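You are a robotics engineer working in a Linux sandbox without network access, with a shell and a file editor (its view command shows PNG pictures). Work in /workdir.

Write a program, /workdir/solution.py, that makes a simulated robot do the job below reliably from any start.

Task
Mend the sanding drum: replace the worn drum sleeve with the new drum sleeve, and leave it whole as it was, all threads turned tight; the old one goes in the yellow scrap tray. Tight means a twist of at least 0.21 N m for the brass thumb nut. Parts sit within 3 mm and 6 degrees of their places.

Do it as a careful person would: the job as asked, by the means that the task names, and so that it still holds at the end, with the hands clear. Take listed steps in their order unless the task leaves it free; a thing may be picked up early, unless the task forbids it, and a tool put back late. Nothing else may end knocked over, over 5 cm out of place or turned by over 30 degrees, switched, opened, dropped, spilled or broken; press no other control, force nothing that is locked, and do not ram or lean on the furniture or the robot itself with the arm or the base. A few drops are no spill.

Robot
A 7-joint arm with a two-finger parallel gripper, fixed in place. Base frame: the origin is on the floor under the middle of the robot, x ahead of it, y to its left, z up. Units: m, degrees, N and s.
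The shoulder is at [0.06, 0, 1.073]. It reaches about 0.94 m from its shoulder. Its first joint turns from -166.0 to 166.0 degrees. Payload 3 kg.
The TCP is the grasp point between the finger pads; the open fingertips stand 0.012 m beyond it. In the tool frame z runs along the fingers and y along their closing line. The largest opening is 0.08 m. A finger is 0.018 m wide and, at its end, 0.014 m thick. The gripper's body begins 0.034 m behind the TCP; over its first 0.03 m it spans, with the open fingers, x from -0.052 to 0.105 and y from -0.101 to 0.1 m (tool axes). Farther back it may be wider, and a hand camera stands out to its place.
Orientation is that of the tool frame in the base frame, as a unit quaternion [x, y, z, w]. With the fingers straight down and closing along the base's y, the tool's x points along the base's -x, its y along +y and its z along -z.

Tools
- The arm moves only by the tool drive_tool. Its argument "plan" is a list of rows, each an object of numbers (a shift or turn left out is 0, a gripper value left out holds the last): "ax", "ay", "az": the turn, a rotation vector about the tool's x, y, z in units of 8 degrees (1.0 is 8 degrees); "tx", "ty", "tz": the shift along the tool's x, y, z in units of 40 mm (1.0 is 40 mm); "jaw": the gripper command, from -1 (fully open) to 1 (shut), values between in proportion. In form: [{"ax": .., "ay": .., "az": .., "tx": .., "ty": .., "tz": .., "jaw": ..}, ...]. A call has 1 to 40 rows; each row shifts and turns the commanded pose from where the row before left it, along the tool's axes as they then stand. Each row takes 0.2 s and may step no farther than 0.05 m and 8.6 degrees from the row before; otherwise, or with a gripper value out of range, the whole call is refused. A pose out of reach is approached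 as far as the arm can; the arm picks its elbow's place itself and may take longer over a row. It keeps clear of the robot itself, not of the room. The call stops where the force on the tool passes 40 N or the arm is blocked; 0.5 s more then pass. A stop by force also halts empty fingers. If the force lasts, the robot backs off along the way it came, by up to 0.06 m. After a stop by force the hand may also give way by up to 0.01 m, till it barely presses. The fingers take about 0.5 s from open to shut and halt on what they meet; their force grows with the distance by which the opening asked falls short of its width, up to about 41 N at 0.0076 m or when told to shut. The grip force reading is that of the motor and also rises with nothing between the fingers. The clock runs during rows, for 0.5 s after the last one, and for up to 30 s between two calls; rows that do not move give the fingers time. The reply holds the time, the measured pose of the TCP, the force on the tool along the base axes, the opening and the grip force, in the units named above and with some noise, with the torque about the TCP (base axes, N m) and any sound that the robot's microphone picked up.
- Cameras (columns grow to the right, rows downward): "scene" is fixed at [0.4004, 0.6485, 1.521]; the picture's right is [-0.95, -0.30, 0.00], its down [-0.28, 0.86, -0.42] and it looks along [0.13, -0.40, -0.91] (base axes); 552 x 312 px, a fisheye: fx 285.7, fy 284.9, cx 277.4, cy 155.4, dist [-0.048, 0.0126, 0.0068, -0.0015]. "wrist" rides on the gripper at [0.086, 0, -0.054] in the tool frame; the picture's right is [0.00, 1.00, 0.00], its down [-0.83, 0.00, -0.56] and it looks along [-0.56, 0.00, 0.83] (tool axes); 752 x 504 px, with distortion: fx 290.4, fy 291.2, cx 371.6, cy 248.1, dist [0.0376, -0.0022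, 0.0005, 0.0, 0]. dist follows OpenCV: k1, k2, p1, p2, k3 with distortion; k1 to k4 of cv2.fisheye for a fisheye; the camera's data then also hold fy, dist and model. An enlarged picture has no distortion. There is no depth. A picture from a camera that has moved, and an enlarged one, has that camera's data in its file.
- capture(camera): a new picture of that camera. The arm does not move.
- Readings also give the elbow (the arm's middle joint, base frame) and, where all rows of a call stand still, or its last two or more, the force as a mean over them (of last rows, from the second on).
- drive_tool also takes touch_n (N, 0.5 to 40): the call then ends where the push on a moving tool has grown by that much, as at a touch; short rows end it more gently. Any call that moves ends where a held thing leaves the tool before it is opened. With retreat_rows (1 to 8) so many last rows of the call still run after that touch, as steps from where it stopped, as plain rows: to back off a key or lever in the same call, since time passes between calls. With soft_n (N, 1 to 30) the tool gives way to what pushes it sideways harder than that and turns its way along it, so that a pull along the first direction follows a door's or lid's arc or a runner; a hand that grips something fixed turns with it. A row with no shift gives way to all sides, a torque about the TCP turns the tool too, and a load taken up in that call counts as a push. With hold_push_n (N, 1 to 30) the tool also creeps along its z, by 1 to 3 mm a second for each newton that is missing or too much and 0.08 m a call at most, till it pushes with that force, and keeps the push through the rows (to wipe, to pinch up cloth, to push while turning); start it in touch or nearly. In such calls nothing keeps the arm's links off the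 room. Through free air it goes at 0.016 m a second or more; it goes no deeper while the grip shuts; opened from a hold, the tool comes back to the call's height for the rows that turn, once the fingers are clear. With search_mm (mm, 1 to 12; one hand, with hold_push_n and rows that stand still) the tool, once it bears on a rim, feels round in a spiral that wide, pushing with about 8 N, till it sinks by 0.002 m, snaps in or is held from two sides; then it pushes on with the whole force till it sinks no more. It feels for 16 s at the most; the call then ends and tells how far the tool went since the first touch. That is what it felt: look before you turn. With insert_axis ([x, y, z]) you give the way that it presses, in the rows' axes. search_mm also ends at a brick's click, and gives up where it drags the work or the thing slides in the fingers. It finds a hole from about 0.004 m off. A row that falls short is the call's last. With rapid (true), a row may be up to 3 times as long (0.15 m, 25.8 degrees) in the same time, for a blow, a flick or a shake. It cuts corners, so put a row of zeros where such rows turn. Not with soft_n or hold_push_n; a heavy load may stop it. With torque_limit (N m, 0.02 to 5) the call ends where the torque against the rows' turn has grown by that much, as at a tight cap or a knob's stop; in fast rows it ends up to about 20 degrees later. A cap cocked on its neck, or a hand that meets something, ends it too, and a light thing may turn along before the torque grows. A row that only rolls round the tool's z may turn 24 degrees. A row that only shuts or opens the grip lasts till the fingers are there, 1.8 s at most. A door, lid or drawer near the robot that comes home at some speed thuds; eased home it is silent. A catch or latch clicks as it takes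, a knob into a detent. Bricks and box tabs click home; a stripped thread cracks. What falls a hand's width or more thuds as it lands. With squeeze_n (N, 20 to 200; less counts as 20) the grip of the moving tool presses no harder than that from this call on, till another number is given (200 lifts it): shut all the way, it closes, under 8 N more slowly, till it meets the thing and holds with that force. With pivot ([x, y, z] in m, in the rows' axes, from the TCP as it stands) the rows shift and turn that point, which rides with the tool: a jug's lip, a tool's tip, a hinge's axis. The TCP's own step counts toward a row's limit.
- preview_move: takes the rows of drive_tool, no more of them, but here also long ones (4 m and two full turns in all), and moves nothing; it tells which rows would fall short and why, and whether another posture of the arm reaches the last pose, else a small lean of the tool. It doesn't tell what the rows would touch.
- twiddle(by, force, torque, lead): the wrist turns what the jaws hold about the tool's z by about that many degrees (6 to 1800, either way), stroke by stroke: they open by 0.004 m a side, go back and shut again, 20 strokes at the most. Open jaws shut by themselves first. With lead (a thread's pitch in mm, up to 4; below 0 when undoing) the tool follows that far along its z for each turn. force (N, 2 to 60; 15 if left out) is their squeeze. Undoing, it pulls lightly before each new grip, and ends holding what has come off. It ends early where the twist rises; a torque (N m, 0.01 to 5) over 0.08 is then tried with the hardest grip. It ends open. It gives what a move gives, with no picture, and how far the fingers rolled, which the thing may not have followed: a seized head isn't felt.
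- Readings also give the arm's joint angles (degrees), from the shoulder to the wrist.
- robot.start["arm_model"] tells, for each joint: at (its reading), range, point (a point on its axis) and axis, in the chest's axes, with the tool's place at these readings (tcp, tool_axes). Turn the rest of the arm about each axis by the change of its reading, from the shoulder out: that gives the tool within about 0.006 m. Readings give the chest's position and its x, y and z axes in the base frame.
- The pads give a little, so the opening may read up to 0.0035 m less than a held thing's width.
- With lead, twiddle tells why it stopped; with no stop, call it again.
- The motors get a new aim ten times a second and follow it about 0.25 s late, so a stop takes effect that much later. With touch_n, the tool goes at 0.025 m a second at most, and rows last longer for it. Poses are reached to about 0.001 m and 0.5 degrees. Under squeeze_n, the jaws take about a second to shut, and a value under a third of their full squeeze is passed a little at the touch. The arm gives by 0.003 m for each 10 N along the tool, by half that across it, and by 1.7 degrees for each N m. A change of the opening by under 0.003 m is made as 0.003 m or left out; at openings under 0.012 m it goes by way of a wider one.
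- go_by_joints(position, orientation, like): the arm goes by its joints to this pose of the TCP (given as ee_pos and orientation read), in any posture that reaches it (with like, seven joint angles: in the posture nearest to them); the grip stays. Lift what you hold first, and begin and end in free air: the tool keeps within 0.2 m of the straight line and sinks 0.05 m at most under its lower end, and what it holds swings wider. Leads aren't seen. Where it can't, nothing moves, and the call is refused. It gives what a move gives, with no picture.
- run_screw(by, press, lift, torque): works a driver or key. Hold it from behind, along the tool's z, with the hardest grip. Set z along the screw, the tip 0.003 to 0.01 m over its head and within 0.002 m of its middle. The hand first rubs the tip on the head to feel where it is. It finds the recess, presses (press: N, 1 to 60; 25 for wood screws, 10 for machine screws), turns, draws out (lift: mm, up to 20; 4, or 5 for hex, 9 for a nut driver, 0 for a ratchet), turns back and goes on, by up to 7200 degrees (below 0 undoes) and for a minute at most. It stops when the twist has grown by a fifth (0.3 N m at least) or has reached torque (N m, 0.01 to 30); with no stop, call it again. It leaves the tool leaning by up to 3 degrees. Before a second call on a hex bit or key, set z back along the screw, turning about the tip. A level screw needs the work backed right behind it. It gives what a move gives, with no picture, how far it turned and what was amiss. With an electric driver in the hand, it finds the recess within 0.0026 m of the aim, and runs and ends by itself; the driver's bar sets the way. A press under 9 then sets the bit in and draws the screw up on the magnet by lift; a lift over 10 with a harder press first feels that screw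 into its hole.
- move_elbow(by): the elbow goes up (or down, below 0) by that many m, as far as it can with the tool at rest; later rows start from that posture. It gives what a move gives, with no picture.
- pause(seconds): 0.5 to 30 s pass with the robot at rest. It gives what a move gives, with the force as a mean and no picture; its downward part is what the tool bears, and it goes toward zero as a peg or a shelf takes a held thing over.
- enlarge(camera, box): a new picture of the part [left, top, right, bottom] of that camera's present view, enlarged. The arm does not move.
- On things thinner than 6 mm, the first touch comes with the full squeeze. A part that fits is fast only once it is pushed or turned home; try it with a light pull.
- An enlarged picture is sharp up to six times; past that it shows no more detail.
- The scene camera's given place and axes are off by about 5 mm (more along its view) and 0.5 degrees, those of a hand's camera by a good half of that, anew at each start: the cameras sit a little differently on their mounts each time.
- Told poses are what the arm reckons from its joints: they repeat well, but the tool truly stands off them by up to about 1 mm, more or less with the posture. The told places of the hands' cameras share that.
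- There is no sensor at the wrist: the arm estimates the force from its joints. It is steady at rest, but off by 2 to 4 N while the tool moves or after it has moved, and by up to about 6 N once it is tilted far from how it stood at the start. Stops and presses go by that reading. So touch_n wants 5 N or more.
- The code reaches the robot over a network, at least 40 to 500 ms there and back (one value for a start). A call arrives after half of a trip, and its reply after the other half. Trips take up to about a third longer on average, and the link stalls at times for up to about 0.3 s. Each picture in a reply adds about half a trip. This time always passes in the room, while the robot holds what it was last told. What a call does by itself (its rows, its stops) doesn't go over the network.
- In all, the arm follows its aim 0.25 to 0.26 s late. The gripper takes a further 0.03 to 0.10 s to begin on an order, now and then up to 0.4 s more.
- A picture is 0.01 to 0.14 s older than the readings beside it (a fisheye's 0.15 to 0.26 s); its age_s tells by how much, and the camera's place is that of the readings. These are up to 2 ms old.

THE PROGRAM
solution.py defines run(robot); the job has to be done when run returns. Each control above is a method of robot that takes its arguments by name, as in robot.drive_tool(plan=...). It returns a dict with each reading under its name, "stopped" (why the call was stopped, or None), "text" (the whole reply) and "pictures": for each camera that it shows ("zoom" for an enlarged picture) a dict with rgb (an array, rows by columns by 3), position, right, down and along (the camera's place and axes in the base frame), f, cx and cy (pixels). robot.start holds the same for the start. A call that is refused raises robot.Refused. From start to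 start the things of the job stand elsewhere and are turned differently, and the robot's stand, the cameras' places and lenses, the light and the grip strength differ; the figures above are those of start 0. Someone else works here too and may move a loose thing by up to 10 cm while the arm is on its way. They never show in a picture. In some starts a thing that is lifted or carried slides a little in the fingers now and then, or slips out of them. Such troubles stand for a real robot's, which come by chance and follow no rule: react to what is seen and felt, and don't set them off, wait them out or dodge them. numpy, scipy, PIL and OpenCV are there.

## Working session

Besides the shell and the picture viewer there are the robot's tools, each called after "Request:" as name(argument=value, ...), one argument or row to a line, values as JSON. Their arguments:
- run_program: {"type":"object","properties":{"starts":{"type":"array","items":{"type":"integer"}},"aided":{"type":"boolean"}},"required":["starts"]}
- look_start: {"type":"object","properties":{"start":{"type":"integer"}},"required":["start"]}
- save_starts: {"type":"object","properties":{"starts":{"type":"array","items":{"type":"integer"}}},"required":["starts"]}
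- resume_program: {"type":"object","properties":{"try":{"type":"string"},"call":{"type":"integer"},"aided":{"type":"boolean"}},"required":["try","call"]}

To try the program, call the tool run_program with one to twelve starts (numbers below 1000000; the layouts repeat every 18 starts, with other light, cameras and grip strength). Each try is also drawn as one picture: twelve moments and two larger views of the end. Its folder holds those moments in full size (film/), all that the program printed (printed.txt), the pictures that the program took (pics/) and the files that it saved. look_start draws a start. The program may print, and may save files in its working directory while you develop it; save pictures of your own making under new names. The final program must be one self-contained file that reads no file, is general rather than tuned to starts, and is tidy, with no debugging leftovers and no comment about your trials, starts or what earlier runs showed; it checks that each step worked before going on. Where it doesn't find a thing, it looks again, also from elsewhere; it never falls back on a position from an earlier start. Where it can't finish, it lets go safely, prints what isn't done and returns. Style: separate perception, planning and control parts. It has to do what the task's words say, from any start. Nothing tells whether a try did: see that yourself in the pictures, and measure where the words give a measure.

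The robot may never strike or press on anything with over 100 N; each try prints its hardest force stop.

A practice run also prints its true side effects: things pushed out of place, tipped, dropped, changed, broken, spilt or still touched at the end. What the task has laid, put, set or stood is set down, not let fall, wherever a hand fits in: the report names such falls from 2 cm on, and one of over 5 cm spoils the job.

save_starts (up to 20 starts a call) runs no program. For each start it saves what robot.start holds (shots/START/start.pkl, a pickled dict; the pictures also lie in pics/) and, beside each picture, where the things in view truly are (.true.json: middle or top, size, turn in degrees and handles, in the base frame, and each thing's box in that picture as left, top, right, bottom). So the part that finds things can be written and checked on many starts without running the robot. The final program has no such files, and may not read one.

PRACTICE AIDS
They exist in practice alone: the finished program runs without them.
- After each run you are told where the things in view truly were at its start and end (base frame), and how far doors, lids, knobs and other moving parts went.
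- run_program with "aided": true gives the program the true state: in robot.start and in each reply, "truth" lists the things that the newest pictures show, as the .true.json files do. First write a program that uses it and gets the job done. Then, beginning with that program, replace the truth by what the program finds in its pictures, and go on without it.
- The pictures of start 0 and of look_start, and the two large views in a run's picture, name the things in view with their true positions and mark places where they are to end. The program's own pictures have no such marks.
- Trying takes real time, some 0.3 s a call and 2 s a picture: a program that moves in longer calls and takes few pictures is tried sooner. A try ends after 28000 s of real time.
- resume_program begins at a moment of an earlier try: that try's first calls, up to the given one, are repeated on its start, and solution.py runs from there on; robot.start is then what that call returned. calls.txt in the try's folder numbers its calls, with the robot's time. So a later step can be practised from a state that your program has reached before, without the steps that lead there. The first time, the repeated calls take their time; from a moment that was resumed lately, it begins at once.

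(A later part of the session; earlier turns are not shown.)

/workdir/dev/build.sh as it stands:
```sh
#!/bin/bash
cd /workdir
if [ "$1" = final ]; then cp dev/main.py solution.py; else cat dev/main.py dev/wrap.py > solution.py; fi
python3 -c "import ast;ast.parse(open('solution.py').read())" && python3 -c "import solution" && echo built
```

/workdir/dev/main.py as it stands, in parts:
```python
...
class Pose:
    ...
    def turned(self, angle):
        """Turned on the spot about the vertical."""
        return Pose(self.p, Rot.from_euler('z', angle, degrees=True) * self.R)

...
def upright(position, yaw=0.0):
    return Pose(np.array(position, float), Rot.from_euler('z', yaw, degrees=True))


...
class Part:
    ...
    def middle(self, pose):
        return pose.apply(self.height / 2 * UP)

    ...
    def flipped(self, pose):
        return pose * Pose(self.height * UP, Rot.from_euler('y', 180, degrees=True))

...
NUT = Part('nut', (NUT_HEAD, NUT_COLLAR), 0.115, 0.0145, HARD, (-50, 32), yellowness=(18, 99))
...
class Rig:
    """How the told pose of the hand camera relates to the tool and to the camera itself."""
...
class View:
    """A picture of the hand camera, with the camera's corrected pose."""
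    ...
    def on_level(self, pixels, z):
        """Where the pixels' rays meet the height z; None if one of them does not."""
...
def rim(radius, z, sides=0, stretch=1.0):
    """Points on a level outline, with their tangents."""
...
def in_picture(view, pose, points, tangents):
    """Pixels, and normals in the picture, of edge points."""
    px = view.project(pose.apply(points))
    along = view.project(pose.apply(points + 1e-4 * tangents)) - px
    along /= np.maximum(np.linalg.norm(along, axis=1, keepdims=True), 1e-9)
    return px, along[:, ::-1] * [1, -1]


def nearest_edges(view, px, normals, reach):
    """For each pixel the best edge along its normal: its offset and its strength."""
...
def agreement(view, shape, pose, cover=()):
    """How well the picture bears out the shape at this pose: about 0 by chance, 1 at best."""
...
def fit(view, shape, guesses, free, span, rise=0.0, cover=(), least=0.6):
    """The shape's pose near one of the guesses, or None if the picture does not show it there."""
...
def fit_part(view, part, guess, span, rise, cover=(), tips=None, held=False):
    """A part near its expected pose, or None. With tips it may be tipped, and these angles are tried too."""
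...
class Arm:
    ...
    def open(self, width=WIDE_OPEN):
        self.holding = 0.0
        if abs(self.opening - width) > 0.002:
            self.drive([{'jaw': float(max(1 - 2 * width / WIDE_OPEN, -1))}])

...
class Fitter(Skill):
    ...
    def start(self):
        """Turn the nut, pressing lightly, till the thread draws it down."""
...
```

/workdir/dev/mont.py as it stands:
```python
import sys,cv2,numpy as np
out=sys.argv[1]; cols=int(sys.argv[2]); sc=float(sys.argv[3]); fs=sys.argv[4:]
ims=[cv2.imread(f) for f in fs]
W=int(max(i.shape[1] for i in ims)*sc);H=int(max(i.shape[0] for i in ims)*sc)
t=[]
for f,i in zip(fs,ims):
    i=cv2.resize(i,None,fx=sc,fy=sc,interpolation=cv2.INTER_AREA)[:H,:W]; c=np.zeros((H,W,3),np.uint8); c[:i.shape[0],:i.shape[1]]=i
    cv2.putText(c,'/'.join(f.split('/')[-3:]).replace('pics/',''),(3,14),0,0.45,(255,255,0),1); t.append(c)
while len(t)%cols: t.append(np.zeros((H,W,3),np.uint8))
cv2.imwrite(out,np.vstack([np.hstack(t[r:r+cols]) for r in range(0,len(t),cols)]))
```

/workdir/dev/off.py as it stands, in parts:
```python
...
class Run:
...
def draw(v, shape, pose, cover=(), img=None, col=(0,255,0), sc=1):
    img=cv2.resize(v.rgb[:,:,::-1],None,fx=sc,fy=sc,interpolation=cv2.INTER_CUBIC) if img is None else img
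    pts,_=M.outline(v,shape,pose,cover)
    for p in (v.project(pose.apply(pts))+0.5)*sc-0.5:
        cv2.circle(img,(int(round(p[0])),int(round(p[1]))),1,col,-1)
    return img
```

View /workdir/work/m.png

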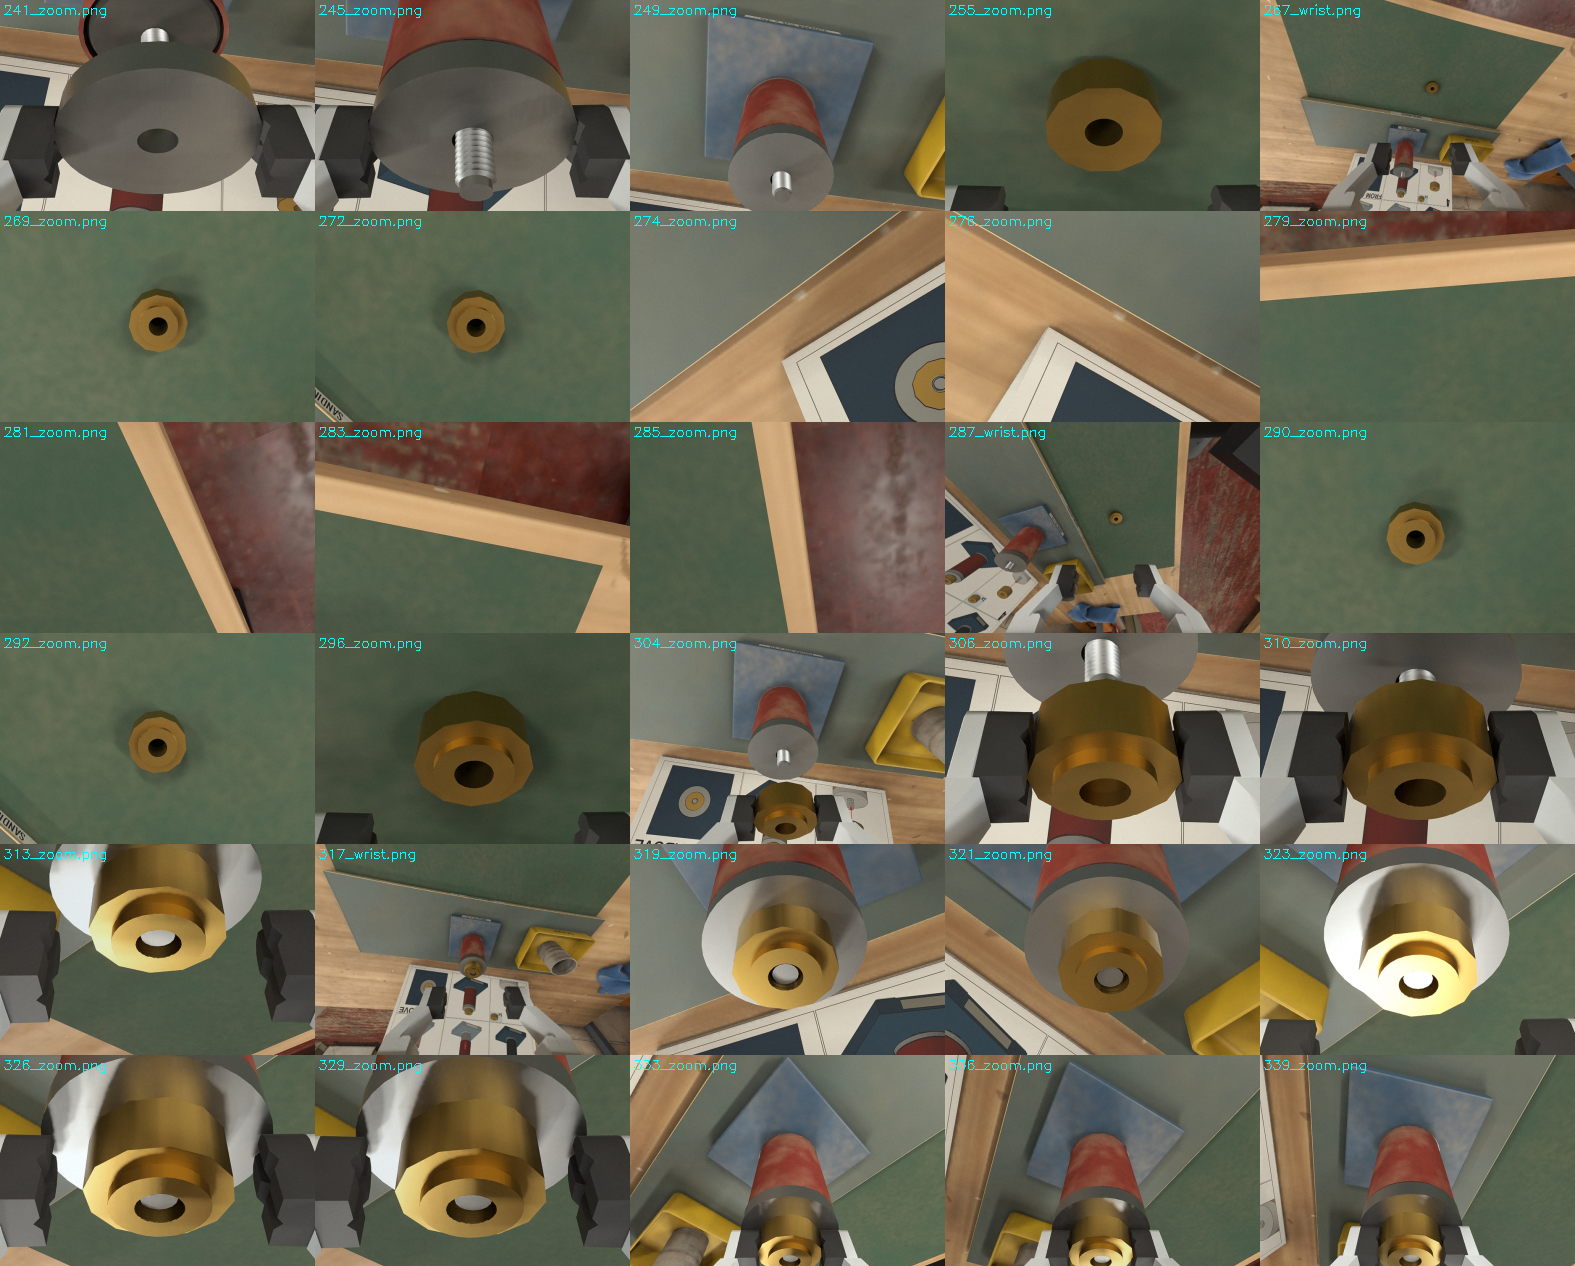

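```bash
cd /workdir && dev/build.sh && sed -n 325,385p runs/023_start2/log.txt | grep -v enlarge | cut -c1-220; echo ......; sed -n 325,375p runs/023_start14/log.txt | grep -v enlarge | cut -c1-200
```

```text
built
[ 163   224.8]   drive n=1   -> [0.3229 0.7016 0.9822] yaw 68.5 lean 9.6 F[0.3 0.0 -1.5] Tz 0.07 w 0.0744 g 0 j7 9  
[ 163   224.8] > scrap 
[ 163   224.8] > search worn sleeve
[ 164   226.4]   drive n=5   -> [0.2954 0.6269 0.9971] yaw 69.5 lean 0.4 F[1.4 1.5 -1.1] Tz 0.14 w 0.0744 g 0 j7 6  
[ 165   226.4]   capture pic#33 
[ 165   226.4] > see_base 
[ 165   226.4]     fit BASE [0.3934 0.6360 0.7574] yaw 44.7 tilt 0.0 q 0.83 err_mm [1.4 2.0 0.9] true yaw -45.0 tilt 0 (0.1s)
[ 165   226.4] < see_base = True
[ 165   226.4]     fit SLEEVE None q 0.00 (0.0s)
[ 165   226.4]     fit SLEEVE None q 0.00 (0.0s)
[ 165   226.4]     fit SLEEVE None q 0.00 (0.0s)
[ 165   226.4]     fit SLEEVE [-0.0111 0.6761 0.7218] yaw -7.4 tilt 48.9 q 0.65 err_mm [-399.8 -78.2 -37.9] true yaw -18.0 tilt 91 (0.0s)
[ 165   226.4]     fit SLEEVE None q 0.00 (0.0s)
[ 165   226.4]     fit SLEEVE None q 0.00 (0.0s)
[ 165   226.4]     fit SLEEVE None q 0.00 (0.0s)
[ 165   226.4]     fit SLEEVE None q 0.00 (0.0s)
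[ 165   226.4]     fit SLEEVE [0.4023 0.6421 0.7680] yaw -0.0 tilt 0.3 q 0.89 err_mm [33.4 -132.0 21.0] true yaw -18.0 tilt 91 (0.0s)
[ 165   226.4]     fit SLEEVE None q 0.00 (0.0s)
[ 165   226.4]     fit SLEEVE [0.6470 0.7432 0.7491] yaw -229.6 tilt 94.9 q 0.70 err_mm [17.1 251.3 -48.1] true yaw -104.0 tilt 0 (0.0s)
[ 165   226.4]     fit SLEEVE [0.3576 0.7395 0.7845] yaw 72.1 tilt 90.8 q 0.83 err_mm [-0.1 0.7 -0.0] true yaw -18.0 tilt 91 (0.0s)
[ 165   226.4]     fit SLEEVE None q 0.00 (0.0s)
[ 165   226.4]     fit SLEEVE None q 0.00 (0.0s)
[ 165   226.4]     fit SLEEVE [0.3938 0.6396 0.7696] yaw 31.4 tilt 104.8 q 0.91 err_mm [55.5 -116.0 -23.9] true yaw -18.0 tilt 91 (0.0s)
[ 165   226.4]     fit SLEEVE [0.3892 0.6331 0.7922] yaw 38.8 tilt 114.1 q 0.71 err_mm [46.8 -120.1 -6.9] true yaw -18.0 tilt 91 (0.0s)
[ 165   226.4]     fit SLEEVE None q 0.00 (0.0s)
[ 165   226.4]     fit SLEEVE None q 0.00 (0.0s)
[ 165   226.4]     fit SLEEVE None q 0.00 (0.0s)
[ 165   226.4]     fit SLEEVE [0.5794 0.4734 0.7950] yaw 88.9 tilt 91.0 q 0.75 err_mm [-25.9 -9.6 0.3] true yaw -104.0 tilt 0 (0.0s)
[ 165   226.4] > confirm worn sleeve 
[ 166   240.2]   drive n=16   -> [0.4246 0.6589 0.9354] yaw -179.1 lean -0.0 F[-0.6 -0.8 -0.6] Tz 0.11 w 0.0744 g 0 j7 -108  
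[ 168   243.3]   drive n=12   -> [0.4249 0.6591 0.9358] yaw -109.0 lean -0.4 F[0.5 -0.2 -1.0] Tz 0.08 w 0.0744 g 0 j7 -174  
[ 169   243.3]     fit SLEEVE None q 0.00 (1.7s)
[ 169   243.3] < confirm = False
[ 169   243.3] > confirm worn sleeve 
[ 170   251.7]   drive n=30   -> [0.3465 0.7197 0.9367] yaw 33.6 lean 0.3 F[0.9 -0.6 -1.7] Tz 0.02 w 0.0744 g 0 j7 38  
[ 172   254.8]   drive n=12   -> [0.3467 0.7198 0.9367] yaw -256.5 lean 0.3 F[0.5 -0.4 -1.0] Tz 0.01 w 0.0744 g 0 j7 -29  
[ 173   254.8]     fit SLEEVE [0.3569 0.7393 0.7847] yaw 72.0 tilt 90.9 q 0.97 err_mm [-0.7 0.5 0.1] true yaw -18.0 tilt 91 (0.3s)
[ 173   254.8]     fit SLEEVE [0.3572 0.7394 0.7850] yaw 72.0 tilt 90.7 q 0.97 err_mm [-0.3 0.6 0.5] true yaw -18.0 tilt 91 (0.3s)
[ 173   254.8] < confirm = True
[ 173   254.8] > take worn sleeve 10
[ 173   254.8] > pick worn sleeve 10
[ 173   254.8] > approach worn sleeve 10
[ 174   256.6]   drive n=1  jaw=-0.75 -> [0.3465 0.7197 0.9366] yaw -256.5 lean 0.3 F[0.5 -0.4 -1.0] Tz 0.01 w 0.0705 g 0 j7 -29  
[ 174   256.6] > choose_grip worn sleeve 10
[ 175   256.6]   preview every row is in reach
[ 176   261.7]   drive n=22   -> [0.3585 0.7452 0.9294] yaw -107.4 lean -35.3 F[-1.7 0.1 -1.9] Tz -0.05 w 0.0705 g 0 j7 -153  
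[ 177   265.7]   drive n=17 {'touch_n': 8}  -> [0.3585 0.7450 0.8466] yaw -107.6 lean -35.3 F[-0.5 1.2 -0.8] Tz -0.04 w 0.0705 g 0 j7 -148  
[ 177   265.7] > see worn sleeve
[ 178   265.7]     fit SLEEVE [0.3799 0.8100 0.7836] yaw 72.1 tilt 89.4 q 1.00 err_mm [-0.5 0.8 -0.0] true yaw -18.0 tilt 91 (0.2s)
[ 178   265.7] < see = True
[ 179   266.8]   drive n=1   -> [0.3578 0.7455 0.8451] yaw -107.6 lean -35.3 F[-0.2 0.5 -1.0] Tz 0.00 w 0.0705 g 0 j7 -148  
[ 180   269.5]   drive n=12 {'touch_n': 6}  -> [0.3578 0.7457 0.8067] yaw -107.5 lean -35.5 F[-0.1 0.8 -0.2] Tz 0.03 w 0.0705 g 0 j7 -146 STOP row 10: the force on the tool changed by as much  
[ 181   270.6]   drive n=4 {'touch_n': 6}  -> [0.3578 0.7453 0.8068] yaw -107.4 lean -35.3 F[-1.1 0.3 0.3] Tz -0.09 w 0.0705 g 0 j7 -146 STOP row 3: the force on the tool changed by as much a 
[ 181   270.6] < pick raised Trouble: the fingers met something at the worn sleeve
[ 181   270.6] < take raised Trouble: the fingers met something at the worn sleeve
[ 181   270.6] < scrap raised Trouble: the fingers met something at the worn sleeve
......
[ 159   241.4] DROP worn sleeve at row 3 of 12
[ 160   243.1]   drive n=5  jaw=-0.85 -> [0.4039 0.5629 0.9827] yaw 57.9 lean 0.1 F[0.6 1.7 0.6] Tz -0.06 w 0.0738 g 0 j7 -2  ['heard: thud']
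[ 160   243.1] < scrap raised Trouble: the part has slipped out of the fingers
[ 160   243.1] > let_go 
[ 161   244.0]   drive n=1   -> [0.4041 0.5626 0.9827] yaw 57.9 lean 0.0 F[0.3 1.5 0.4] Tz -0.07 w 0.0738 g 0 j7 -2  
[ 161   244.0] > scrap 
[ 161   244.0] > search worn sleeve
[ 162   245.7]   drive n=5   -> [0.3617 0.4947 0.9975] yaw 58.4 lean -0.2 F[-0.2 2.0 0.3] Tz 0.04 w 0.0738 g 0 j7 -1  
[ 163   245.7]   capture pic#34 
[ 163   245.7] > see_base 
[ 163   245.7]     fit BASE [0.4639 0.4919 0.7570] yaw 45.6 tilt 0.0 q 0.79 err_mm [0.9 0.9 0.5] true yaw -45.0 tilt 0 (0.1s)
[ 163   245.7] < see_base = True
[ 163   245.7]     fit SLEEVE None q 0.00 (0.0s)
[ 163   245.7]     fit SLEEVE None q 0.00 (0.0s)
[ 163   245.7]     fit SLEEVE None q 0.00 (0.0s)
[ 163   245.7]     fit SLEEVE None q 0.00 (0.0s)
[ 163   245.7]     fit SLEEVE None q 0.00 (0.0s)
[ 163   245.7]     fit SLEEVE None q 0.00 (0.0s)
[ 163   245.7]     fit SLEEVE None q 0.00 (0.0s)
[ 163   245.7]     fit SLEEVE [0.6317 0.6140 0.7597] yaw 0.8 tilt 8.8 q 0.64 err_mm [229.1 45.2 -3.7] true yaw -23.0 tilt 57 (0.0s)
[ 163   245.7]     fit SLEEVE None q 0.00 (0.0s)
[ 163   245.7]     fit SLEEVE None q 0.00 (0.0s)
[ 163   245.7] > confirm worn sleeve 
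[ 164   249.6]   drive n=9   -> [0.5841 0.5688 0.9348] yaw 12.2 lean -0.5 F[-0.7 0.4 0.3] Tz -0.11 w 0.0738 g 0 j7 29  
[ 166   252.9]   drive n=12   -> [0.5836 0.5685 0.9356] yaw 82.6 lean -0.1 F[-0.6 1.3 -1.6] Tz 0.04 w 0.0738 g 0 j7 -38  
[ 167   252.9]     fit SLEEVE None q 0.00 (1.8s)
[ 167   252.9] < confirm = False
[ 167   252.9]     fit SLEEVE None q 0.00 (0.0s)
[ 167   252.9]     fit SLEEVE None q 0.00 (0.0s)
[ 167   252.9]     fit SLEEVE None q 0.00 (0.0s)
[ 167   252.9]     fit SLEEVE None q 0.00 (0.0s)
[ 167   252.9]     fit SLEEVE None q 0.00 (0.0s)
[ 167   252.9]     fit SLEEVE None q 0.00 (0.0s)
[ 167   252.9]     fit SLEEVE None q 0.00 (0.0s)
[ 167   252.9]     fit SLEEVE None q 0.00 (0.0s)
[ 167   252.9]     fit SLEEVE None q 0.00 (0.0s)
[ 167   252.9]     fit SLEEVE None q 0.00 (0.0s)
[ 168   266.5]   drive n=7   -> [0.4278 0.5180 0.9770] yaw -241.6 lean 0.4 F[-1.1 0.7 0.8] Tz -0.10 w 0.0738 g 0 j7 -64  
[ 169   266.5]   capture pic#37 
[ 169   266.5] > see_base 
[ 169   266.5]     fit BASE [0.4632 0.4910 0.7570] yaw 45.3 tilt 0.0 q 1.00 err_mm [0.2 -0.0 0.5] true yaw -45.0 tilt 0 (0.1s)
[ 169   266.5] < see_base = True
[ 169   266.5]     fit SLEEVE None q 0.00 (0.0s)
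[ 169   266.5]     fit SLEEVE None q 0.00 (0.0s)
[ 169   266.5]     fit SLEEVE None q 0.00 (0.0s)
[ 169   266.5]     fit SLEEVE None q 0.00 (0.0s)
[ 169   266.5]     fit SLEEVE None q 0.00 (0.0s)
[ 169   266.5]     fit SLEEVE None q 0.00 (0.0s)
[ 169   266.5]     fit SLEEVE None q 0.00 (0.0s)
```

Request:
run_program(
  starts=[29],
  aided=true,
)

```text
start 29: the program ran to its end; ended at 574 s after 420 calls; force stops 0; side effects: none; picture: runs/025_start29/film.png
truly, at the start (base frame, m): new drum sleeve middle [0.693, 0.414, 0.794], turned 6.0 degrees; clamp washer middle [0.463, 0.562, 0.867], turned -45.0 degrees; brass thumb nut middle [0.463, 0.562, 0.88], turned -45.0 degrees; worn drum sleeve middle [0.463, 0.562, 0.825], turned -45.0 degrees; yellow scrap tray top [0.311, 0.714, 0.761], turned -45.0 degrees; sanding drum middle [0.463, 0.562, 0.821], turned -45.0 degrees
truly, at the end (base frame, m): new drum sleeve middle [0.463, 0.561, 0.825], turned 28.0 degrees; clamp washer middle [0.463, 0.562, 0.867], turned -3.0 degrees; brass thumb nut middle [0.463, 0.561, 0.88], turned 15.0 degrees; worn drum sleeve middle [0.311, 0.713, 0.798], turned -29.0 degrees; yellow scrap tray top [0.311, 0.714, 0.761], turned -45.0 degrees; sanding drum middle [0.463, 0.561, 0.821], turned -45.0 degrees; sanding drum kit board middle [0.463, 0.562, 0.748], turned -45.0 degrees; yellow scrap tray middle [0.311, 0.714, 0.774], turned -45.0 degrees
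find and measure the drum
find the tray and the new sleeve
take the nut off
  trouble: the part has slipped out of the fingers
take the washer off
  trouble: the part has slipped out of the fingers
put the worn sleeve in the scrap tray
fit the new sleeve
fit the washer
screw the nut on tight
  trouble: the part has slipped out of the fingers
check the result
Done: the new sleeve is on, the nut is tight and the worn sleeve is in the scrap tray.
calls 420 pics 93 clock 574.2
```

```bash
cd /workdir && cat dev/off.py; cat runs/024_start29/pics/290_zoom.json; grep -n "raised\|thud" runs/025_start29/log.txt | cut -c1-220
```

```text
import sys, glob, json, pickle, importlib.util
import numpy as np, cv2
sys.path.insert(0,'/workdir/dev')
import main as M
from main import Pose, Rot, UP
def P(x): return None if x is None else Pose(np.array(x[0]), Rot.from_quat(x[1]))
class Run:
    def __init__(s, d):
        s.d=d; s.fits=pickle.load(open(d+'/fits.pkl','rb'))
        fs=sorted(glob.glob(d+'/pics/*.png'), key=lambda f:(int(f.split('/')[-1].split('_')[0]), f))
        s.files=[f for f in fs if 'scene' not in f]
    def view(s, rec):
        f=s.files[rec['pic']]
        j=json.load(open(f[:-4]+'.json')); j['rgb']=cv2.imread(f)[:,:,::-1].copy()
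        I=Pose(np.zeros(3),Rot.identity()); v=M.View(j, M.Rig(I, I, np.zeros(3)), rec['opening'])
        v.camera=P(rec['camera']); v.tool=P(rec['tool'])
        return v
    def cover(s, rec):
        return [(tuple(M.Prism(*x) for x in sh), P(p)) for sh,p in rec['cover']]
def draw(v, shape, pose, cover=(), img=None, col=(0,255,0), sc=1):
    img=cv2.resize(v.rgb[:,:,::-1],None,fx=sc,fy=sc,interpolation=cv2.INTER_CUBIC) if img is None else img
    pts,_=M.outline(v,shape,pose,cover)
    for p in (v.project(pose.apply(pts))+0.5)*sc-0.5:
        cv2.circle(img,(int(round(p[0])),int(round(p[1]))),1,col,-1)
    return img
{"position": [0.215, 0.401, 0.9907], "right": [-0.4611, 0.8874, -0.0008], "down": [0.7332, 0.3815, 0.563], "along": [0.4999, 0.259, -0.8265], "f": 1020.8, "cx": 362.3, "cy": 530.0, "age_s": 0.039}236:[ 121   176.9]   drive n=15   -> [0.3350 0.4350 0.8408] yaw 57.6 lean 0.3 F[0.2 0.6 1.5] Tz -0.02 w 0.0000 g 32 j7 7 STOP row 13: the held thing left the tool; the command ['heard: thud']
237:[ 121   176.9] < set_down raised Trouble: the part has slipped out of the fingers
238:[ 121   176.9] < park raised Trouble: the part has slipped out of the fingers
239:[ 121   176.9] < remove_nut raised Trouble: the part has slipped out of the fingers
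292:[ 141   204.2]   drive n=17   -> [0.3612 0.5534 0.9278] yaw 62.5 lean 0.4 F[0.3 -0.7 2.2] Tz -0.15 w 0.0000 g 32 j7 6 STOP row 6: the held thing left the tool; the commande ['heard: thud']
293:[ 141   204.2] < set_down raised Trouble: the part has slipped out of the fingers
294:[ 141   204.2] < park raised Trouble: the part has slipped out of the fingers
295:[ 141   204.2] < put_aside raised Trouble: the part has slipped out of the fingers
296:[ 141   204.2] < remove_washer raised Trouble: the part has slipped out of the fingers
507:[ 250   366.7] < line_up raised Trouble: the part has slipped out of the fingers
508:[ 250   366.7] < lower_on raised Trouble: the part has slipped out of the fingers
509:[ 250   366.7] < fit_nut raised Trouble: the part has slipped out of the fingers
```

```bash
cd /workdir && cat > dev/t_nut.py <<'E'
import sys; sys.path.insert(0,'/workdir/dev')
from off import *
def V(f,op=0.048):
    j=json.load(open(f[:-4]+'.json')); j['rgb']=cv2.imread(f)[:,:,::-1].copy()
    I=Pose(np.zeros(3),Rot.identity()); t=Pose(np.array([0.086,0,-0.054]),Rot.from_matrix(np.array([[0,1,0],[-.83,0,-.56],[-.56,0,.83]]).T))
    return M.View(j, M.Rig(t,t,np.zeros(3)), op)
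d='runs/024_start29/pics/'
ims=[]
for n,px in ((269,(376,265)),(272,(382,268)),(290,(374,272)),(292,(374,260)),(296,(376,290))):
    v=V(d+f'{n}_zoom.png')
    c=v.on_level(np.array([px],float),0.748)[0]
    g=M.upright([c[0],c[1],0.740])
    for way in (g,M.NUT.flipped(g)):
        p=M.fit_part(v,M.NUT,way,0.012,0.012,(),tips=(15,35))
        q=M.agreement(v,M.NUT.shape,p) if p else 0
        print(n,None if p is None else (np.round(M.NUT.middle(p),4),round(p.tilt,1)),round(q,2))
        im=draw(v,M.NUT.shape,p,sc=2) if p else cv2.resize(v.rgb[:,:,::-1],None,fx=2,fy=2)
        r=300 if n==296 else 170
        ims.append(cv2.resize(im[max(px[1]*2-r,0):px[1]*2+r,px[0]*2-r:px[0]*2+r],(340,340)))
cv2.imwrite('work/m.png',np.vstack([np.hstack(ims[0::2]),np.hstack(ims[1::2])]))
E
python3 dev/t_nut.py
```

```text
269 (array([0.2911, 0.4425, 0.7482]), 0.4) 0.77
269 (array([0.2911, 0.4425, 0.7513]), 179.6) 0.67
272 (array([0.2886, 0.4394, 0.748 ]), 0.2) 0.72
272 (array([0.2883, 0.4411, 0.7463]), 179.3) 0.72
290 (array([0.291 , 0.4423, 0.748 ]), 0.4) 0.76
290 (array([0.2918, 0.4428, 0.7486]), 178.6) 0.72
292 (array([0.2888, 0.4398, 0.7479]), 0.3) 0.71
292 (array([0.2885, 0.4415, 0.7463]), 179.6) 0.71
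296 (array([0.2889, 0.4412, 0.7479]), 0.2) 0.72
296 (array([0.2896, 0.4426, 0.7495]), 179.6) 0.66
```

View /workdir/work/m.png

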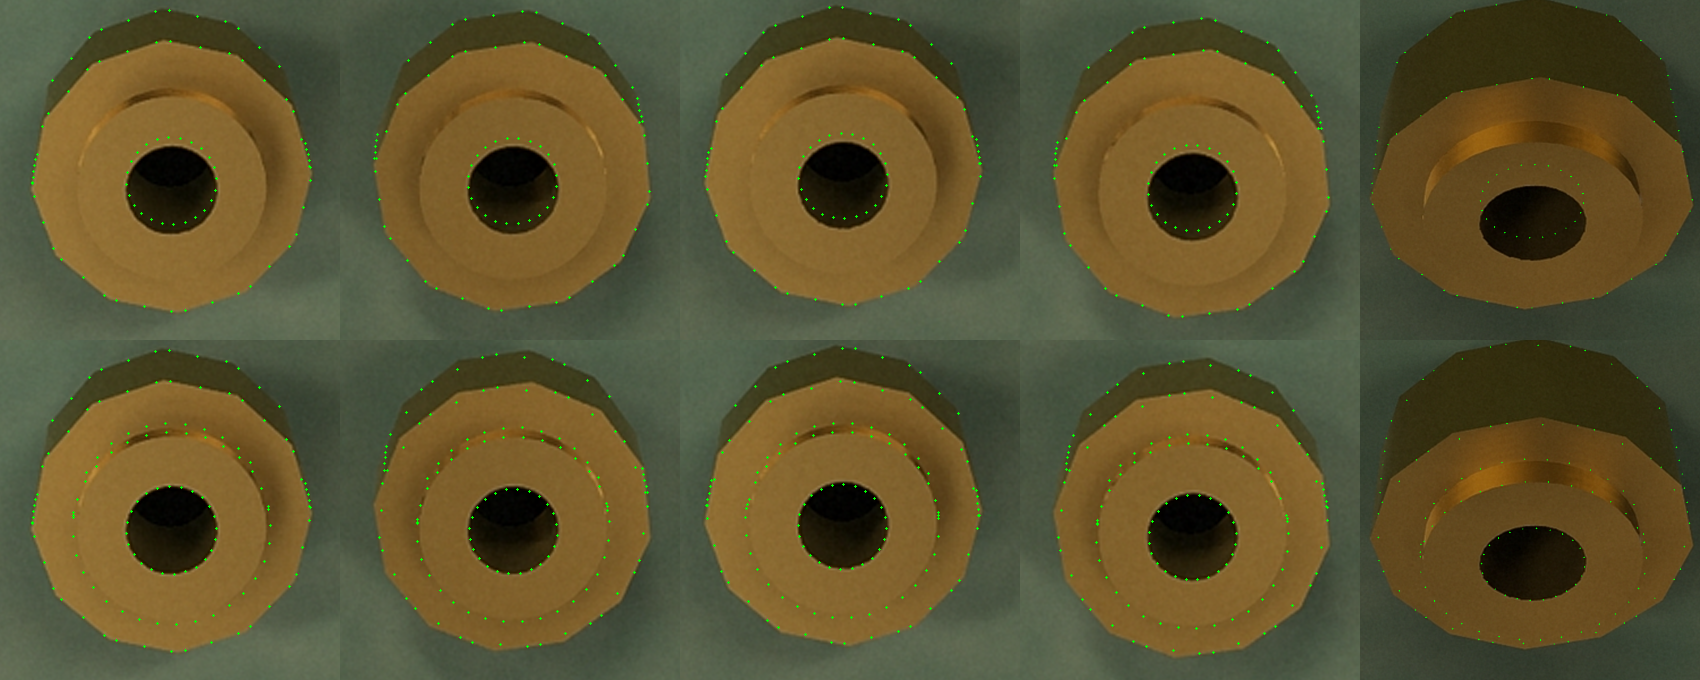

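```bash
cd /workdir && cat > dev/t_nut2.py <<'E'
import sys; sys.path.insert(0,'/workdir/dev')
from off import *
from dataclasses import replace
def V(f,op=0.048):
    j=json.load(open(f[:-4]+'.json')); j['rgb']=cv2.imread(f)[:,:,::-1].copy()
    I=Pose(np.zeros(3),Rot.identity()); t=Pose(np.array([0.086,0,-0.054]),Rot.from_matrix(np.array([[0,1,0],[-.83,0,-.56],[-.56,0,.83]]).T))
    return M.View(j, M.Rig(t,t,np.zeros(3)), op)
d='runs/024_start29/pics/'
head=(replace(M.NUT_HEAD,bore=0),)
for n,px in ((255,(376,270)),(269,(376,265)),(272,(382,268)),(290,(374,272)),(292,(374,260)),(296,(376,290))):
    v=V(d+f'{n}_zoom.png')
    c=v.on_level(np.array([px],float),0.748)[0]
    g=M.upright([c[0],c[1],0.740])
    p=M.fit(v,head,[g,g.turned(15)],M.SHIFT+M.SPIN+M.TILT,0.012,0.012)
    print(n,np.round(p.p,4),round(p.tilt,1),round(M.agreement(v,head,p),2))
    def sc(r,z):
        pts,t=M.rim(r,z); px_,nn=M.in_picture(v,p,pts,t); o,s=M.nearest_edges(v,px_,nn,3)
        return np.mean(s*np.exp(-(o/0.8)**2))
    zs=np.arange(0.014,0.0215,0.0002)
    for rs in (np.arange(0.0045,0.006,0.0001),np.arange(0.010,0.0125,0.0001)):
        S=np.array([[sc(r,z) for z in zs] for r in rs]); i,j=np.unravel_index(S.argmax(),S.shape)
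        print('   r',round(rs[i],4),'z',round(zs[j],4),round(S.max(),2))
E
python3 dev/t_nut2.py
```

```text
255 [0.3337 0.4359 0.7429] 0.1 1.0
   r 0.0053 z 0.016 11.91
   r 0.0103 z 0.0214 1.82
269 [0.2911 0.4425 0.7402] 0.4 1.0
   r 0.0052 z 0.0192 15.9
   r 0.011 z 0.0192 2.41
272 [0.2886 0.4395 0.74  ] 0.2 0.91
   r 0.0052 z 0.0192 13.89
   r 0.0109 z 0.019 2.02
290 [0.2911 0.4423 0.74  ] 0.4 1.0
   r 0.0052 z 0.0192 15.26
   r 0.011 z 0.0192 2.32
292 [0.2888 0.4399 0.7399] 0.3 0.91
   r 0.0052 z 0.0192 14.3
   r 0.0109 z 0.019 1.9
296 [0.2889 0.4411 0.7399] 0.2 1.0
   r 0.0053 z 0.019 10.93
   r 0.011 z 0.019 1.86
```

```bash
cd /workdir && n=$(grep -n "fell short" runs/023_start11/log.txt | head -1 | cut -d: -f1); sed -n "$((n-48)),$((n+12))p" runs/023_start11/log.txt | grep -v "enlarge\|None q" | cut -c1-200 | sed 's/Tz.* w / w /'; echo; n=$(grep -n "no free spot" runs/023_start8/log.txt | head -1 | cut -d: -f1); sed -n "$((n-62)),$((n-26))p" runs/023_start8/log.txt | grep -v "enlarge\|None q" | cut -c1-220 | sed 's/Tz.* w / w /'
```

```text
[ 257   399.3]   drive n=29   -> [0.5418 0.4150 0.9296] yaw -46.5 lean -40.1 F[-0.8 0.5 -0.2]  w 0.0700 g 0 j7 42  
[ 258   403.3]   drive n=17 {'touch_n': 8}  -> [0.5415 0.4148 0.8456] yaw -46.5 lean -40.1 F[-0.9 0.9 -1.6]  w 0.0700 g 0 j7 37  
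[ 258   403.3] > see new sleeve
[ 259   403.3]     fit SLEEVE [0.4939 0.4648 0.7846] yaw -226.3 tilt 90.0 q 1.00 err_mm [-0.5 0.0 0.6] true yaw -136.0 tilt 90 (0.2s)
[ 259   403.3] < see = True
[ 260   404.3]   drive n=1   -> [0.5414 0.4147 0.8456] yaw -46.5 lean -40.1 F[-0.8 1.0 -1.5]  w 0.0700 g 0 j7 37  
[ 261   407.3]   drive n=12 {'touch_n': 6}  -> [0.5419 0.4156 0.7879] yaw -46.5 lean -40.1 F[-2.3 0.4 -0.7]  w 0.0700 g 0 j7 35  
[ 262   408.1]   drive n=1   -> [0.5419 0.4154 0.7848] yaw -46.5 lean -40.1 F[-1.0 0.6 0.1]  w 0.0700 g 0 j7 35  
[ 263   409.6]   drive n=1 {'squeeze_n': 20} jaw=1.00 -> [0.5419 0.4154 0.7850] yaw -46.5 lean -40.1 F[-1.1 0.7 0.2]  w 0.0529 g 19 j7 35  
[ 263   409.6] > lift new sleeve 
[ 264   410.8]   drive n=3 {'touch_n': 8}  -> [0.5417 0.4151 0.7966] yaw -46.5 lean -40.1 F[-2.1 1.6 -0.7]  w 0.0529 g 18 j7 35  
[ 264   410.8] > park 
[ 265   410.8]   preview every row is in reach
[ 265   410.8] > set_down  40.92 1
[ 266   418.7]   drive n=30   -> [0.4386 0.3303 0.8350] yaw 40.9 lean 50.0 F[-1.6 1.2 1.3]  w 0.0529 g 19 j7 102  
[ 267   418.7]     fit SLEEVE [0.4401 0.3310 0.7663] yaw 41.0 tilt 0.4 q 1.00 err_mm [1.0 1.2 1.3] true yaw -124.0 tilt 1 (0.5s)
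[ 268   420.0]   drive n=1   -> [0.4391 0.3290 0.8292] yaw 40.7 lean 50.0 F[-1.5 1.0 0.9]  w 0.0529 g 19 j7 100  
[ 269   422.4]   drive n=12 {'touch_n': 5}  -> [0.4392 0.3288 0.8100] yaw 40.9 lean 50.0 F[-0.3 3.0 0.6]  w 0.0529 g 19 j7 93 STOP row 9: the force on the tool changed by as much a 
[ 270   423.4]   drive n=5 {'touch_n': 5}  -> [0.4393 0.3285 0.8097] yaw 40.9 lean 50.0 F[0.0 1.5 0.8]  w 0.0529 g 18 j7 93 STOP row 2: the force on the tool changed by as much a 
[ 271   424.2]   drive n=1  jaw=-0.75 -> [0.4393 0.3285 0.8097] yaw 40.9 lean 50.0 F[0.1 1.9 0.5]  w 0.0700 g 0 j7 93  
[ 272   425.4]   drive n=3   -> [0.4385 0.3289 0.8495] yaw 40.8 lean 49.9 F[-0.2 1.3 -0.3]  w 0.0700 g 0 j7 91  
[ 272   425.4] > see new sleeve
[ 273   425.4]     fit SLEEVE [0.4398 0.3295 0.7410] yaw 40.9 tilt 0.3 q 0.88 err_mm [-0.1 0.4 1.0] true yaw -124.0 tilt 0 (3.1s)
[ 273   425.4] < see = True
[ 273   425.4] > pick new sleeve 0
[ 273   425.4] > approach new sleeve 0
[ 273   425.4] > choose_grip new sleeve 0
[ 274   425.4]   preview every row is in reach
[ 275   431.6]   drive n=10   -> [0.4397 0.3303 0.9626] yaw 41.0 lean -0.4 F[-1.8 1.2 -0.3]  w 0.0700 g 0 j7 39  
[ 276   436.8]   drive n=23 {'touch_n': 8}  -> [0.4393 0.3303 0.8501] yaw 41.0 lean -0.3 F[-0.8 0.7 -0.3]  w 0.0700 g 0 j7 44  
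[ 276   436.8] > see new sleeve
[ 277   436.8]     fit SLEEVE [0.4399 0.3290 0.7410] yaw 40.9 tilt 0.0 q 0.99 err_mm [-0.1 -0.0 1.0] true yaw -124.0 tilt 0 (0.2s)
[ 277   436.8] < see = True
[ 278   437.9]   drive n=1   -> [0.4396 0.3294 0.8501] yaw 41.0 lean -0.2 F[-0.8 0.7 0.1]  w 0.0700 g 0 j7 44  
[ 279   440.0]   drive n=8 {'touch_n': 6}  -> [0.4394 0.3290 0.8138] yaw 41.0 lean -0.2 F[-1.0 1.3 0.9]  w 0.0700 g 0 j7 46  
[ 280   440.8]   drive n=1   -> [0.4395 0.3293 0.8107] yaw 41.0 lean -0.2 F[-0.7 1.1 0.5]  w 0.0700 g 0 j7 46  
[ 281   441.6]   drive n=1   -> [0.4405 0.3289 0.8109] yaw 41.0 lean -0.2 F[-0.4 0.5 0.4]  w 0.0700 g 0 j7 46  
[ 282   442.3]   drive n=1   -> [0.4393 0.3292 0.8099] yaw 41.0 lean 0.3 F[-0.6 0.3 1.0]  w 0.0700 g 0 j7 47  
[ 283   443.9]   drive n=1 {'squeeze_n': 20} jaw=1.00 -> [0.4393 0.3291 0.8099] yaw 41.0 lean 0.3 F[-0.4 0.1 1.0]  w 0.0529 g 19 j7 47  
[ 283   443.9] > lift new sleeve 
[ 284   445.1]   drive n=3 {'touch_n': 8}  -> [0.4393 0.3285 0.8220] yaw 41.0 lean 0.3 F[-0.8 0.8 -1.6]  w 0.0529 g 18 j7 46  
[ 284   445.1] > lower_on 0.031 54.43
[ 284   445.1] > line_up 54.43
[ 285   448.4]   drive n=18   -> [0.4531 0.4696 0.9848] yaw 49.1 lean 0.4 F[-0.3 1.6 -0.9]  w 0.0529 g 19 j7 39  
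[ 285   448.4] < line_up raised Trouble: the arm fell short of its goal
[ 285   448.4] < lower_on raised Trouble: the arm fell short of its goal
[ 285   448.4] < fit_on raised Trouble: the arm fell short of its goal
[ 285   448.4] > let_go 
[ 285   448.4] > park 
[ 286   448.4]   preview every row is in reach
[ 286   448.4] > set_down  40.92 0
[ 287   451.8]   drive n=13   -> [0.4396 0.3292 0.8353] yaw 40.9 lean 0.4 F[-0.3 1.2 0.4]  w 0.0529 g 19 j7 48  
[ 288   452.6]   drive n=1   -> [0.4399 0.3296 0.8292] yaw 40.9 lean 0.5 F[-0.4 0.6 0.0]  w 0.0529 g 19 j7 48  
[ 289   454.9]   drive n=12 {'touch_n': 5}  -> [0.4399 0.3291 0.8098] yaw 40.9 lean 0.4 F[-1.0 1.3 1.4]  w 0.0529 g 19 j7 49 STOP row 9: the force on the tool changed by as much a 
[ 290   456.0]   drive n=5 {'touch_n': 5}  -> [0.4399 0.3290 0.8098] yaw 40.9 lean 0.4 F[-0.8 0.7 1.6]  w 0.0529 g 19 j7 49 STOP row 2: the force on the tool changed by as much a 
[ 291   456.9]   drive n=1  jaw=-0.75 -> [0.4399 0.3291 0.8098] yaw 40.9 lean 0.4 F[-0.8 1.0 1.2]  w 0.0700 g 0 j7 49  
[ 292   458.1]   drive n=3   -> [0.4395 0.3288 0.8484] yaw 40.9 lean 0.4 F[-0.8 1.5 -0.3]  w 0.0700 g 0 j7 48  

[ 201   296.8] > set_down  29.77 1
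[ 202   301.4]   drive n=19   -> [0.4730 0.2360 0.7932] yaw 29.9 lean -1.4 F[0.1 0.4 -0.5]  w 0.0526 g 17 j7 -18  
[ 203   301.4]     fit SLEEVE [0.4132 0.2020 0.7923] yaw 29.6 tilt 90.1 q 0.84 err_mm [0.4 0.3 -0.8] true yaw -60.0 tilt 90 (2.9s)
[ 204   305.1]   drive n=1   -> [0.4732 0.2366 0.7870] yaw 30.1 lean -1.4 F[0.1 -0.7 -0.2]  w 0.0526 g 17 j7 -18  
[ 205   307.6]   drive n=12 {'touch_n': 5}  -> [0.4742 0.2364 0.7667] yaw 30.0 lean -1.4 F[-0.8 0.7 -2.1]  w 0.0526 g 18 j7 -20 STOP row 10: the force on the tool changed by as much  
[ 206   308.7]   drive n=5 {'touch_n': 5}  -> [0.4740 0.2364 0.7667] yaw 30.0 lean -1.3 F[-0.5 0.8 -1.8]  w 0.0526 g 17 j7 -20 STOP row 2: the force on the tool changed by as much a 
[ 207   309.7]   drive n=1  jaw=-0.75 -> [0.4740 0.2365 0.7668] yaw 30.0 lean -1.2 F[-0.6 0.9 -1.5]  w 0.0707 g 0 j7 -20  
[ 208   311.1]   drive n=4   -> [0.4737 0.2364 0.8265] yaw 30.0 lean -1.2 F[-0.4 -0.5 -1.0]  w 0.0707 g 0 j7 -13  
[ 208   311.1] > see worn sleeve
[ 209   311.1]     fit SLEEVE [0.4099 0.2090 0.7667] yaw 29.6 tilt 90.0 q 0.91 err_mm [0.1 0.3 -0.3] true yaw -60.0 tilt 90 (0.3s)
[ 209   311.1] < see = True
[ 209   311.1] > pick worn sleeve 0
[ 209   311.1] > approach worn sleeve 0
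[ 209   311.1] > choose_grip worn sleeve 0
[ 210   311.1]   preview every row is in reach
[ 211   315.1]   drive n=8   -> [0.4138 0.2111 0.9320] yaw 29.4 lean 35.2 F[-0.2 2.4 -0.5]  w 0.0707 g 0 j7 -83  
[ 212   319.9]   drive n=21 {'touch_n': 8}  -> [0.4152 0.2126 0.8281] yaw 29.5 lean 35.0 F[-0.5 2.8 0.1]  w 0.0707 g 0 j7 -96  
[ 212   319.9] > see worn sleeve
[ 213   319.9]     fit SLEEVE [0.4097 0.2090 0.7670] yaw 29.6 tilt 90.1 q 0.95 err_mm [-0.2 0.3 -0.1] true yaw -60.0 tilt 90 (0.3s)
[ 213   319.9] < see = True
[ 214   321.2]   drive n=1   -> [0.4152 0.2125 0.8282] yaw 29.5 lean 35.0 F[-0.6 2.8 0.3]  w 0.0707 g 0 j7 -96  
[ 215   324.2]   drive n=12 {'touch_n': 6}  -> [0.4144 0.2124 0.7694] yaw 29.5 lean 35.0 F[-0.8 2.4 -0.2]  w 0.0707 g 0 j7 -98  
[ 216   325.0]   drive n=1   -> [0.4145 0.2125 0.7665] yaw 29.5 lean 35.0 F[-1.1 1.9 -1.2]  w 0.0707 g 0 j7 -98  
[ 217   325.7]   drive n=1   -> [0.4144 0.2125 0.7666] yaw 29.5 lean 35.0 F[-1.1 1.9 -1.2]  w 0.0707 g 0 j7 -98  
[ 218   326.6]   drive n=1   -> [0.4144 0.2125 0.7666] yaw 29.5 lean 35.0 F[-1.2 1.9 -1.2]  w 0.0707 g 0 j7 -98  
[ 219   328.1]   drive n=1 {'squeeze_n': 20} jaw=1.00 -> [0.4144 0.2114 0.7670] yaw 29.5 lean 34.9 F[-0.8 2.6 -1.4]  w 0.0530 g 18 j7 -98  
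[ 219   328.1] > lift worn sleeve 
[ 220   329.3]   drive n=3 {'touch_n': 8}  -> [0.4144 0.2117 0.7786] yaw 29.5 lean 34.9 F[-1.2 2.0 -2.2]  w 0.0530 g 17 j7 -98  
[ 220   329.3] > park 
[ 221   329.3]   preview would fall short: row 2, 3, 4, 5 (row 2: the arm would meet the robot's body; short by 0.011 m and 0.0 degrees; another posture of the arm reaches the
[ 222   329.3]   preview would fall short: row 2, 3, 4, 5 (row 2: the arm would meet the robot's body; short by 0.011 m and 0.0 degrees; another posture of the arm reaches the
[ 223   329.3]   preview would fall short: row 2, 3, 4, 5 (row 2: the arm would meet the robot's body; short by 0.011 m and 0.0 degrees; another posture of the arm reaches the
[ 224   329.3]   preview would fall short: row 2, 3, 4, 5 (row 2: the arm would meet the robot's body; short by 0.011 m and 0.0 degrees; another posture of the arm reaches the
[ 225   329.3]   preview would fall short: row 2, 3, 4, 5 (row 2: the arm would meet the robot's body; short by 0.011 m and 0.0 degrees; another posture of the arm reaches the
```

```bash
cd /workdir && ls shots | head -3; python3 - <<'E'
import pickle,numpy as np
s=pickle.load(open('shots/0/start.pkl','rb'))
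print(s.keys())
for k,v in s['arm_model'].items(): print(k, np.round(v,3).tolist() if not isinstance(v,(str,dict)) else v)
print(s['joint angles'], s['elbow'])
E
```

```text
0
1
10
dict_keys(['stopped', 'text', 'clock', 'ee_pos', 'orientation', 'wrist_force', 'ft_torque', 'gripper_width', 'grip_force', 'joint angles', 'elbow', 'chest position', 'chest axes', 'pictures', 'arm_model'])
at [8.02, -38.43, -0.14, 151.05, -0.11, 67.37, 7.97]
range [[-164.0, 164.0], [-99.0, 99.0], [-164.0, 164.0], [6.0, 174.0], [-164.0, 164.0], [-33.0, 179.0], [-209.0, 119.0]]
point [[0.06, 0.0, 0.0], [0.06, 0.0, 0.0], [-0.134, -0.027, 0.248], [-0.07, -0.019, 0.299], [0.312, 0.035, 0.227], [0.312, 0.035, 0.227], [0.399, 0.047, 0.12]]
axis [[0.0, 0.0, 1.0], [-0.14, 0.99, 0.0], [-0.616, -0.087, 0.783], [-0.138, 0.99, 0.002], [0.914, 0.128, -0.385], [-0.138, 0.99, -0.0], [0.0, -0.0, -1.0]]Traceback (most recent call last):
  File "<stdin>", line 4, in <module>
    return _wrapfunc(a, 'round', decimals=decimals, out=out)
    return _wrapit(obj, method, *args, **kwds)
    result = getattr(arr, method)(*args, **kwds)
numpy._core._exceptions._UFuncOutputCastingError: Cannot cast ufunc 'multiply' output from dtype('float64') to dtype('bool') with casting rule 'same_kind'
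```

```bash
cd /workdir && sed -n 560,567p runs/023_start14/log.txt | cut -c1-200; python3 - <<'E'
import sys; sys.path.insert(0,'/workdir/dev')
from off import *
r=Run('runs/023_start14')
print([ (i,f.split('/')[-1]) for i,f in enumerate(r.files) if 'wrist' in f and 30<i<75])
E
python3 dev/mont.py work/m.png 2 1.0 $(ls runs/023_start14/pics/*wrist.png | awk 'NR>=7 && NR<=10')
```

```text
[ 230   454.0]   drive n=12   -> [0.0827 0.2757 0.9368] yaw -240.1 lean 0.2 F[-0.6 2.2 -1.1] Tz 0.12 w 0.0738 g 0 j7 -62  
[ 231   454.0]   enlarge pic#68 [260, 97, 475, 241]
[ 231   454.0]     fit SLEEVE None q 0.00 (1.9s)
[ 231   454.0] < confirm = False
[ 231   454.0] > confirm worn sleeve 
[ 232   458.0]   drive n=10   -> [0.0442 0.3106 0.9373] yaw -268.7 lean 0.2 F[-0.3 0.8 -0.9] Tz 0.11 w 0.0738 g 0 j7 -28  
[ 232   458.0] < confirm raised Trouble: the arm fell short of its goal
[ 232   458.0] < search raised Trouble: the arm fell short of its goal
[(34, '194_wrist.png'), (37, '202_wrist.png'), (50, '232_wrist.png'), (57, '247_wrist.png'), (62, '259_wrist.png'), (69, '277_wrist.png'), (72, '284_wrist.png')]
```

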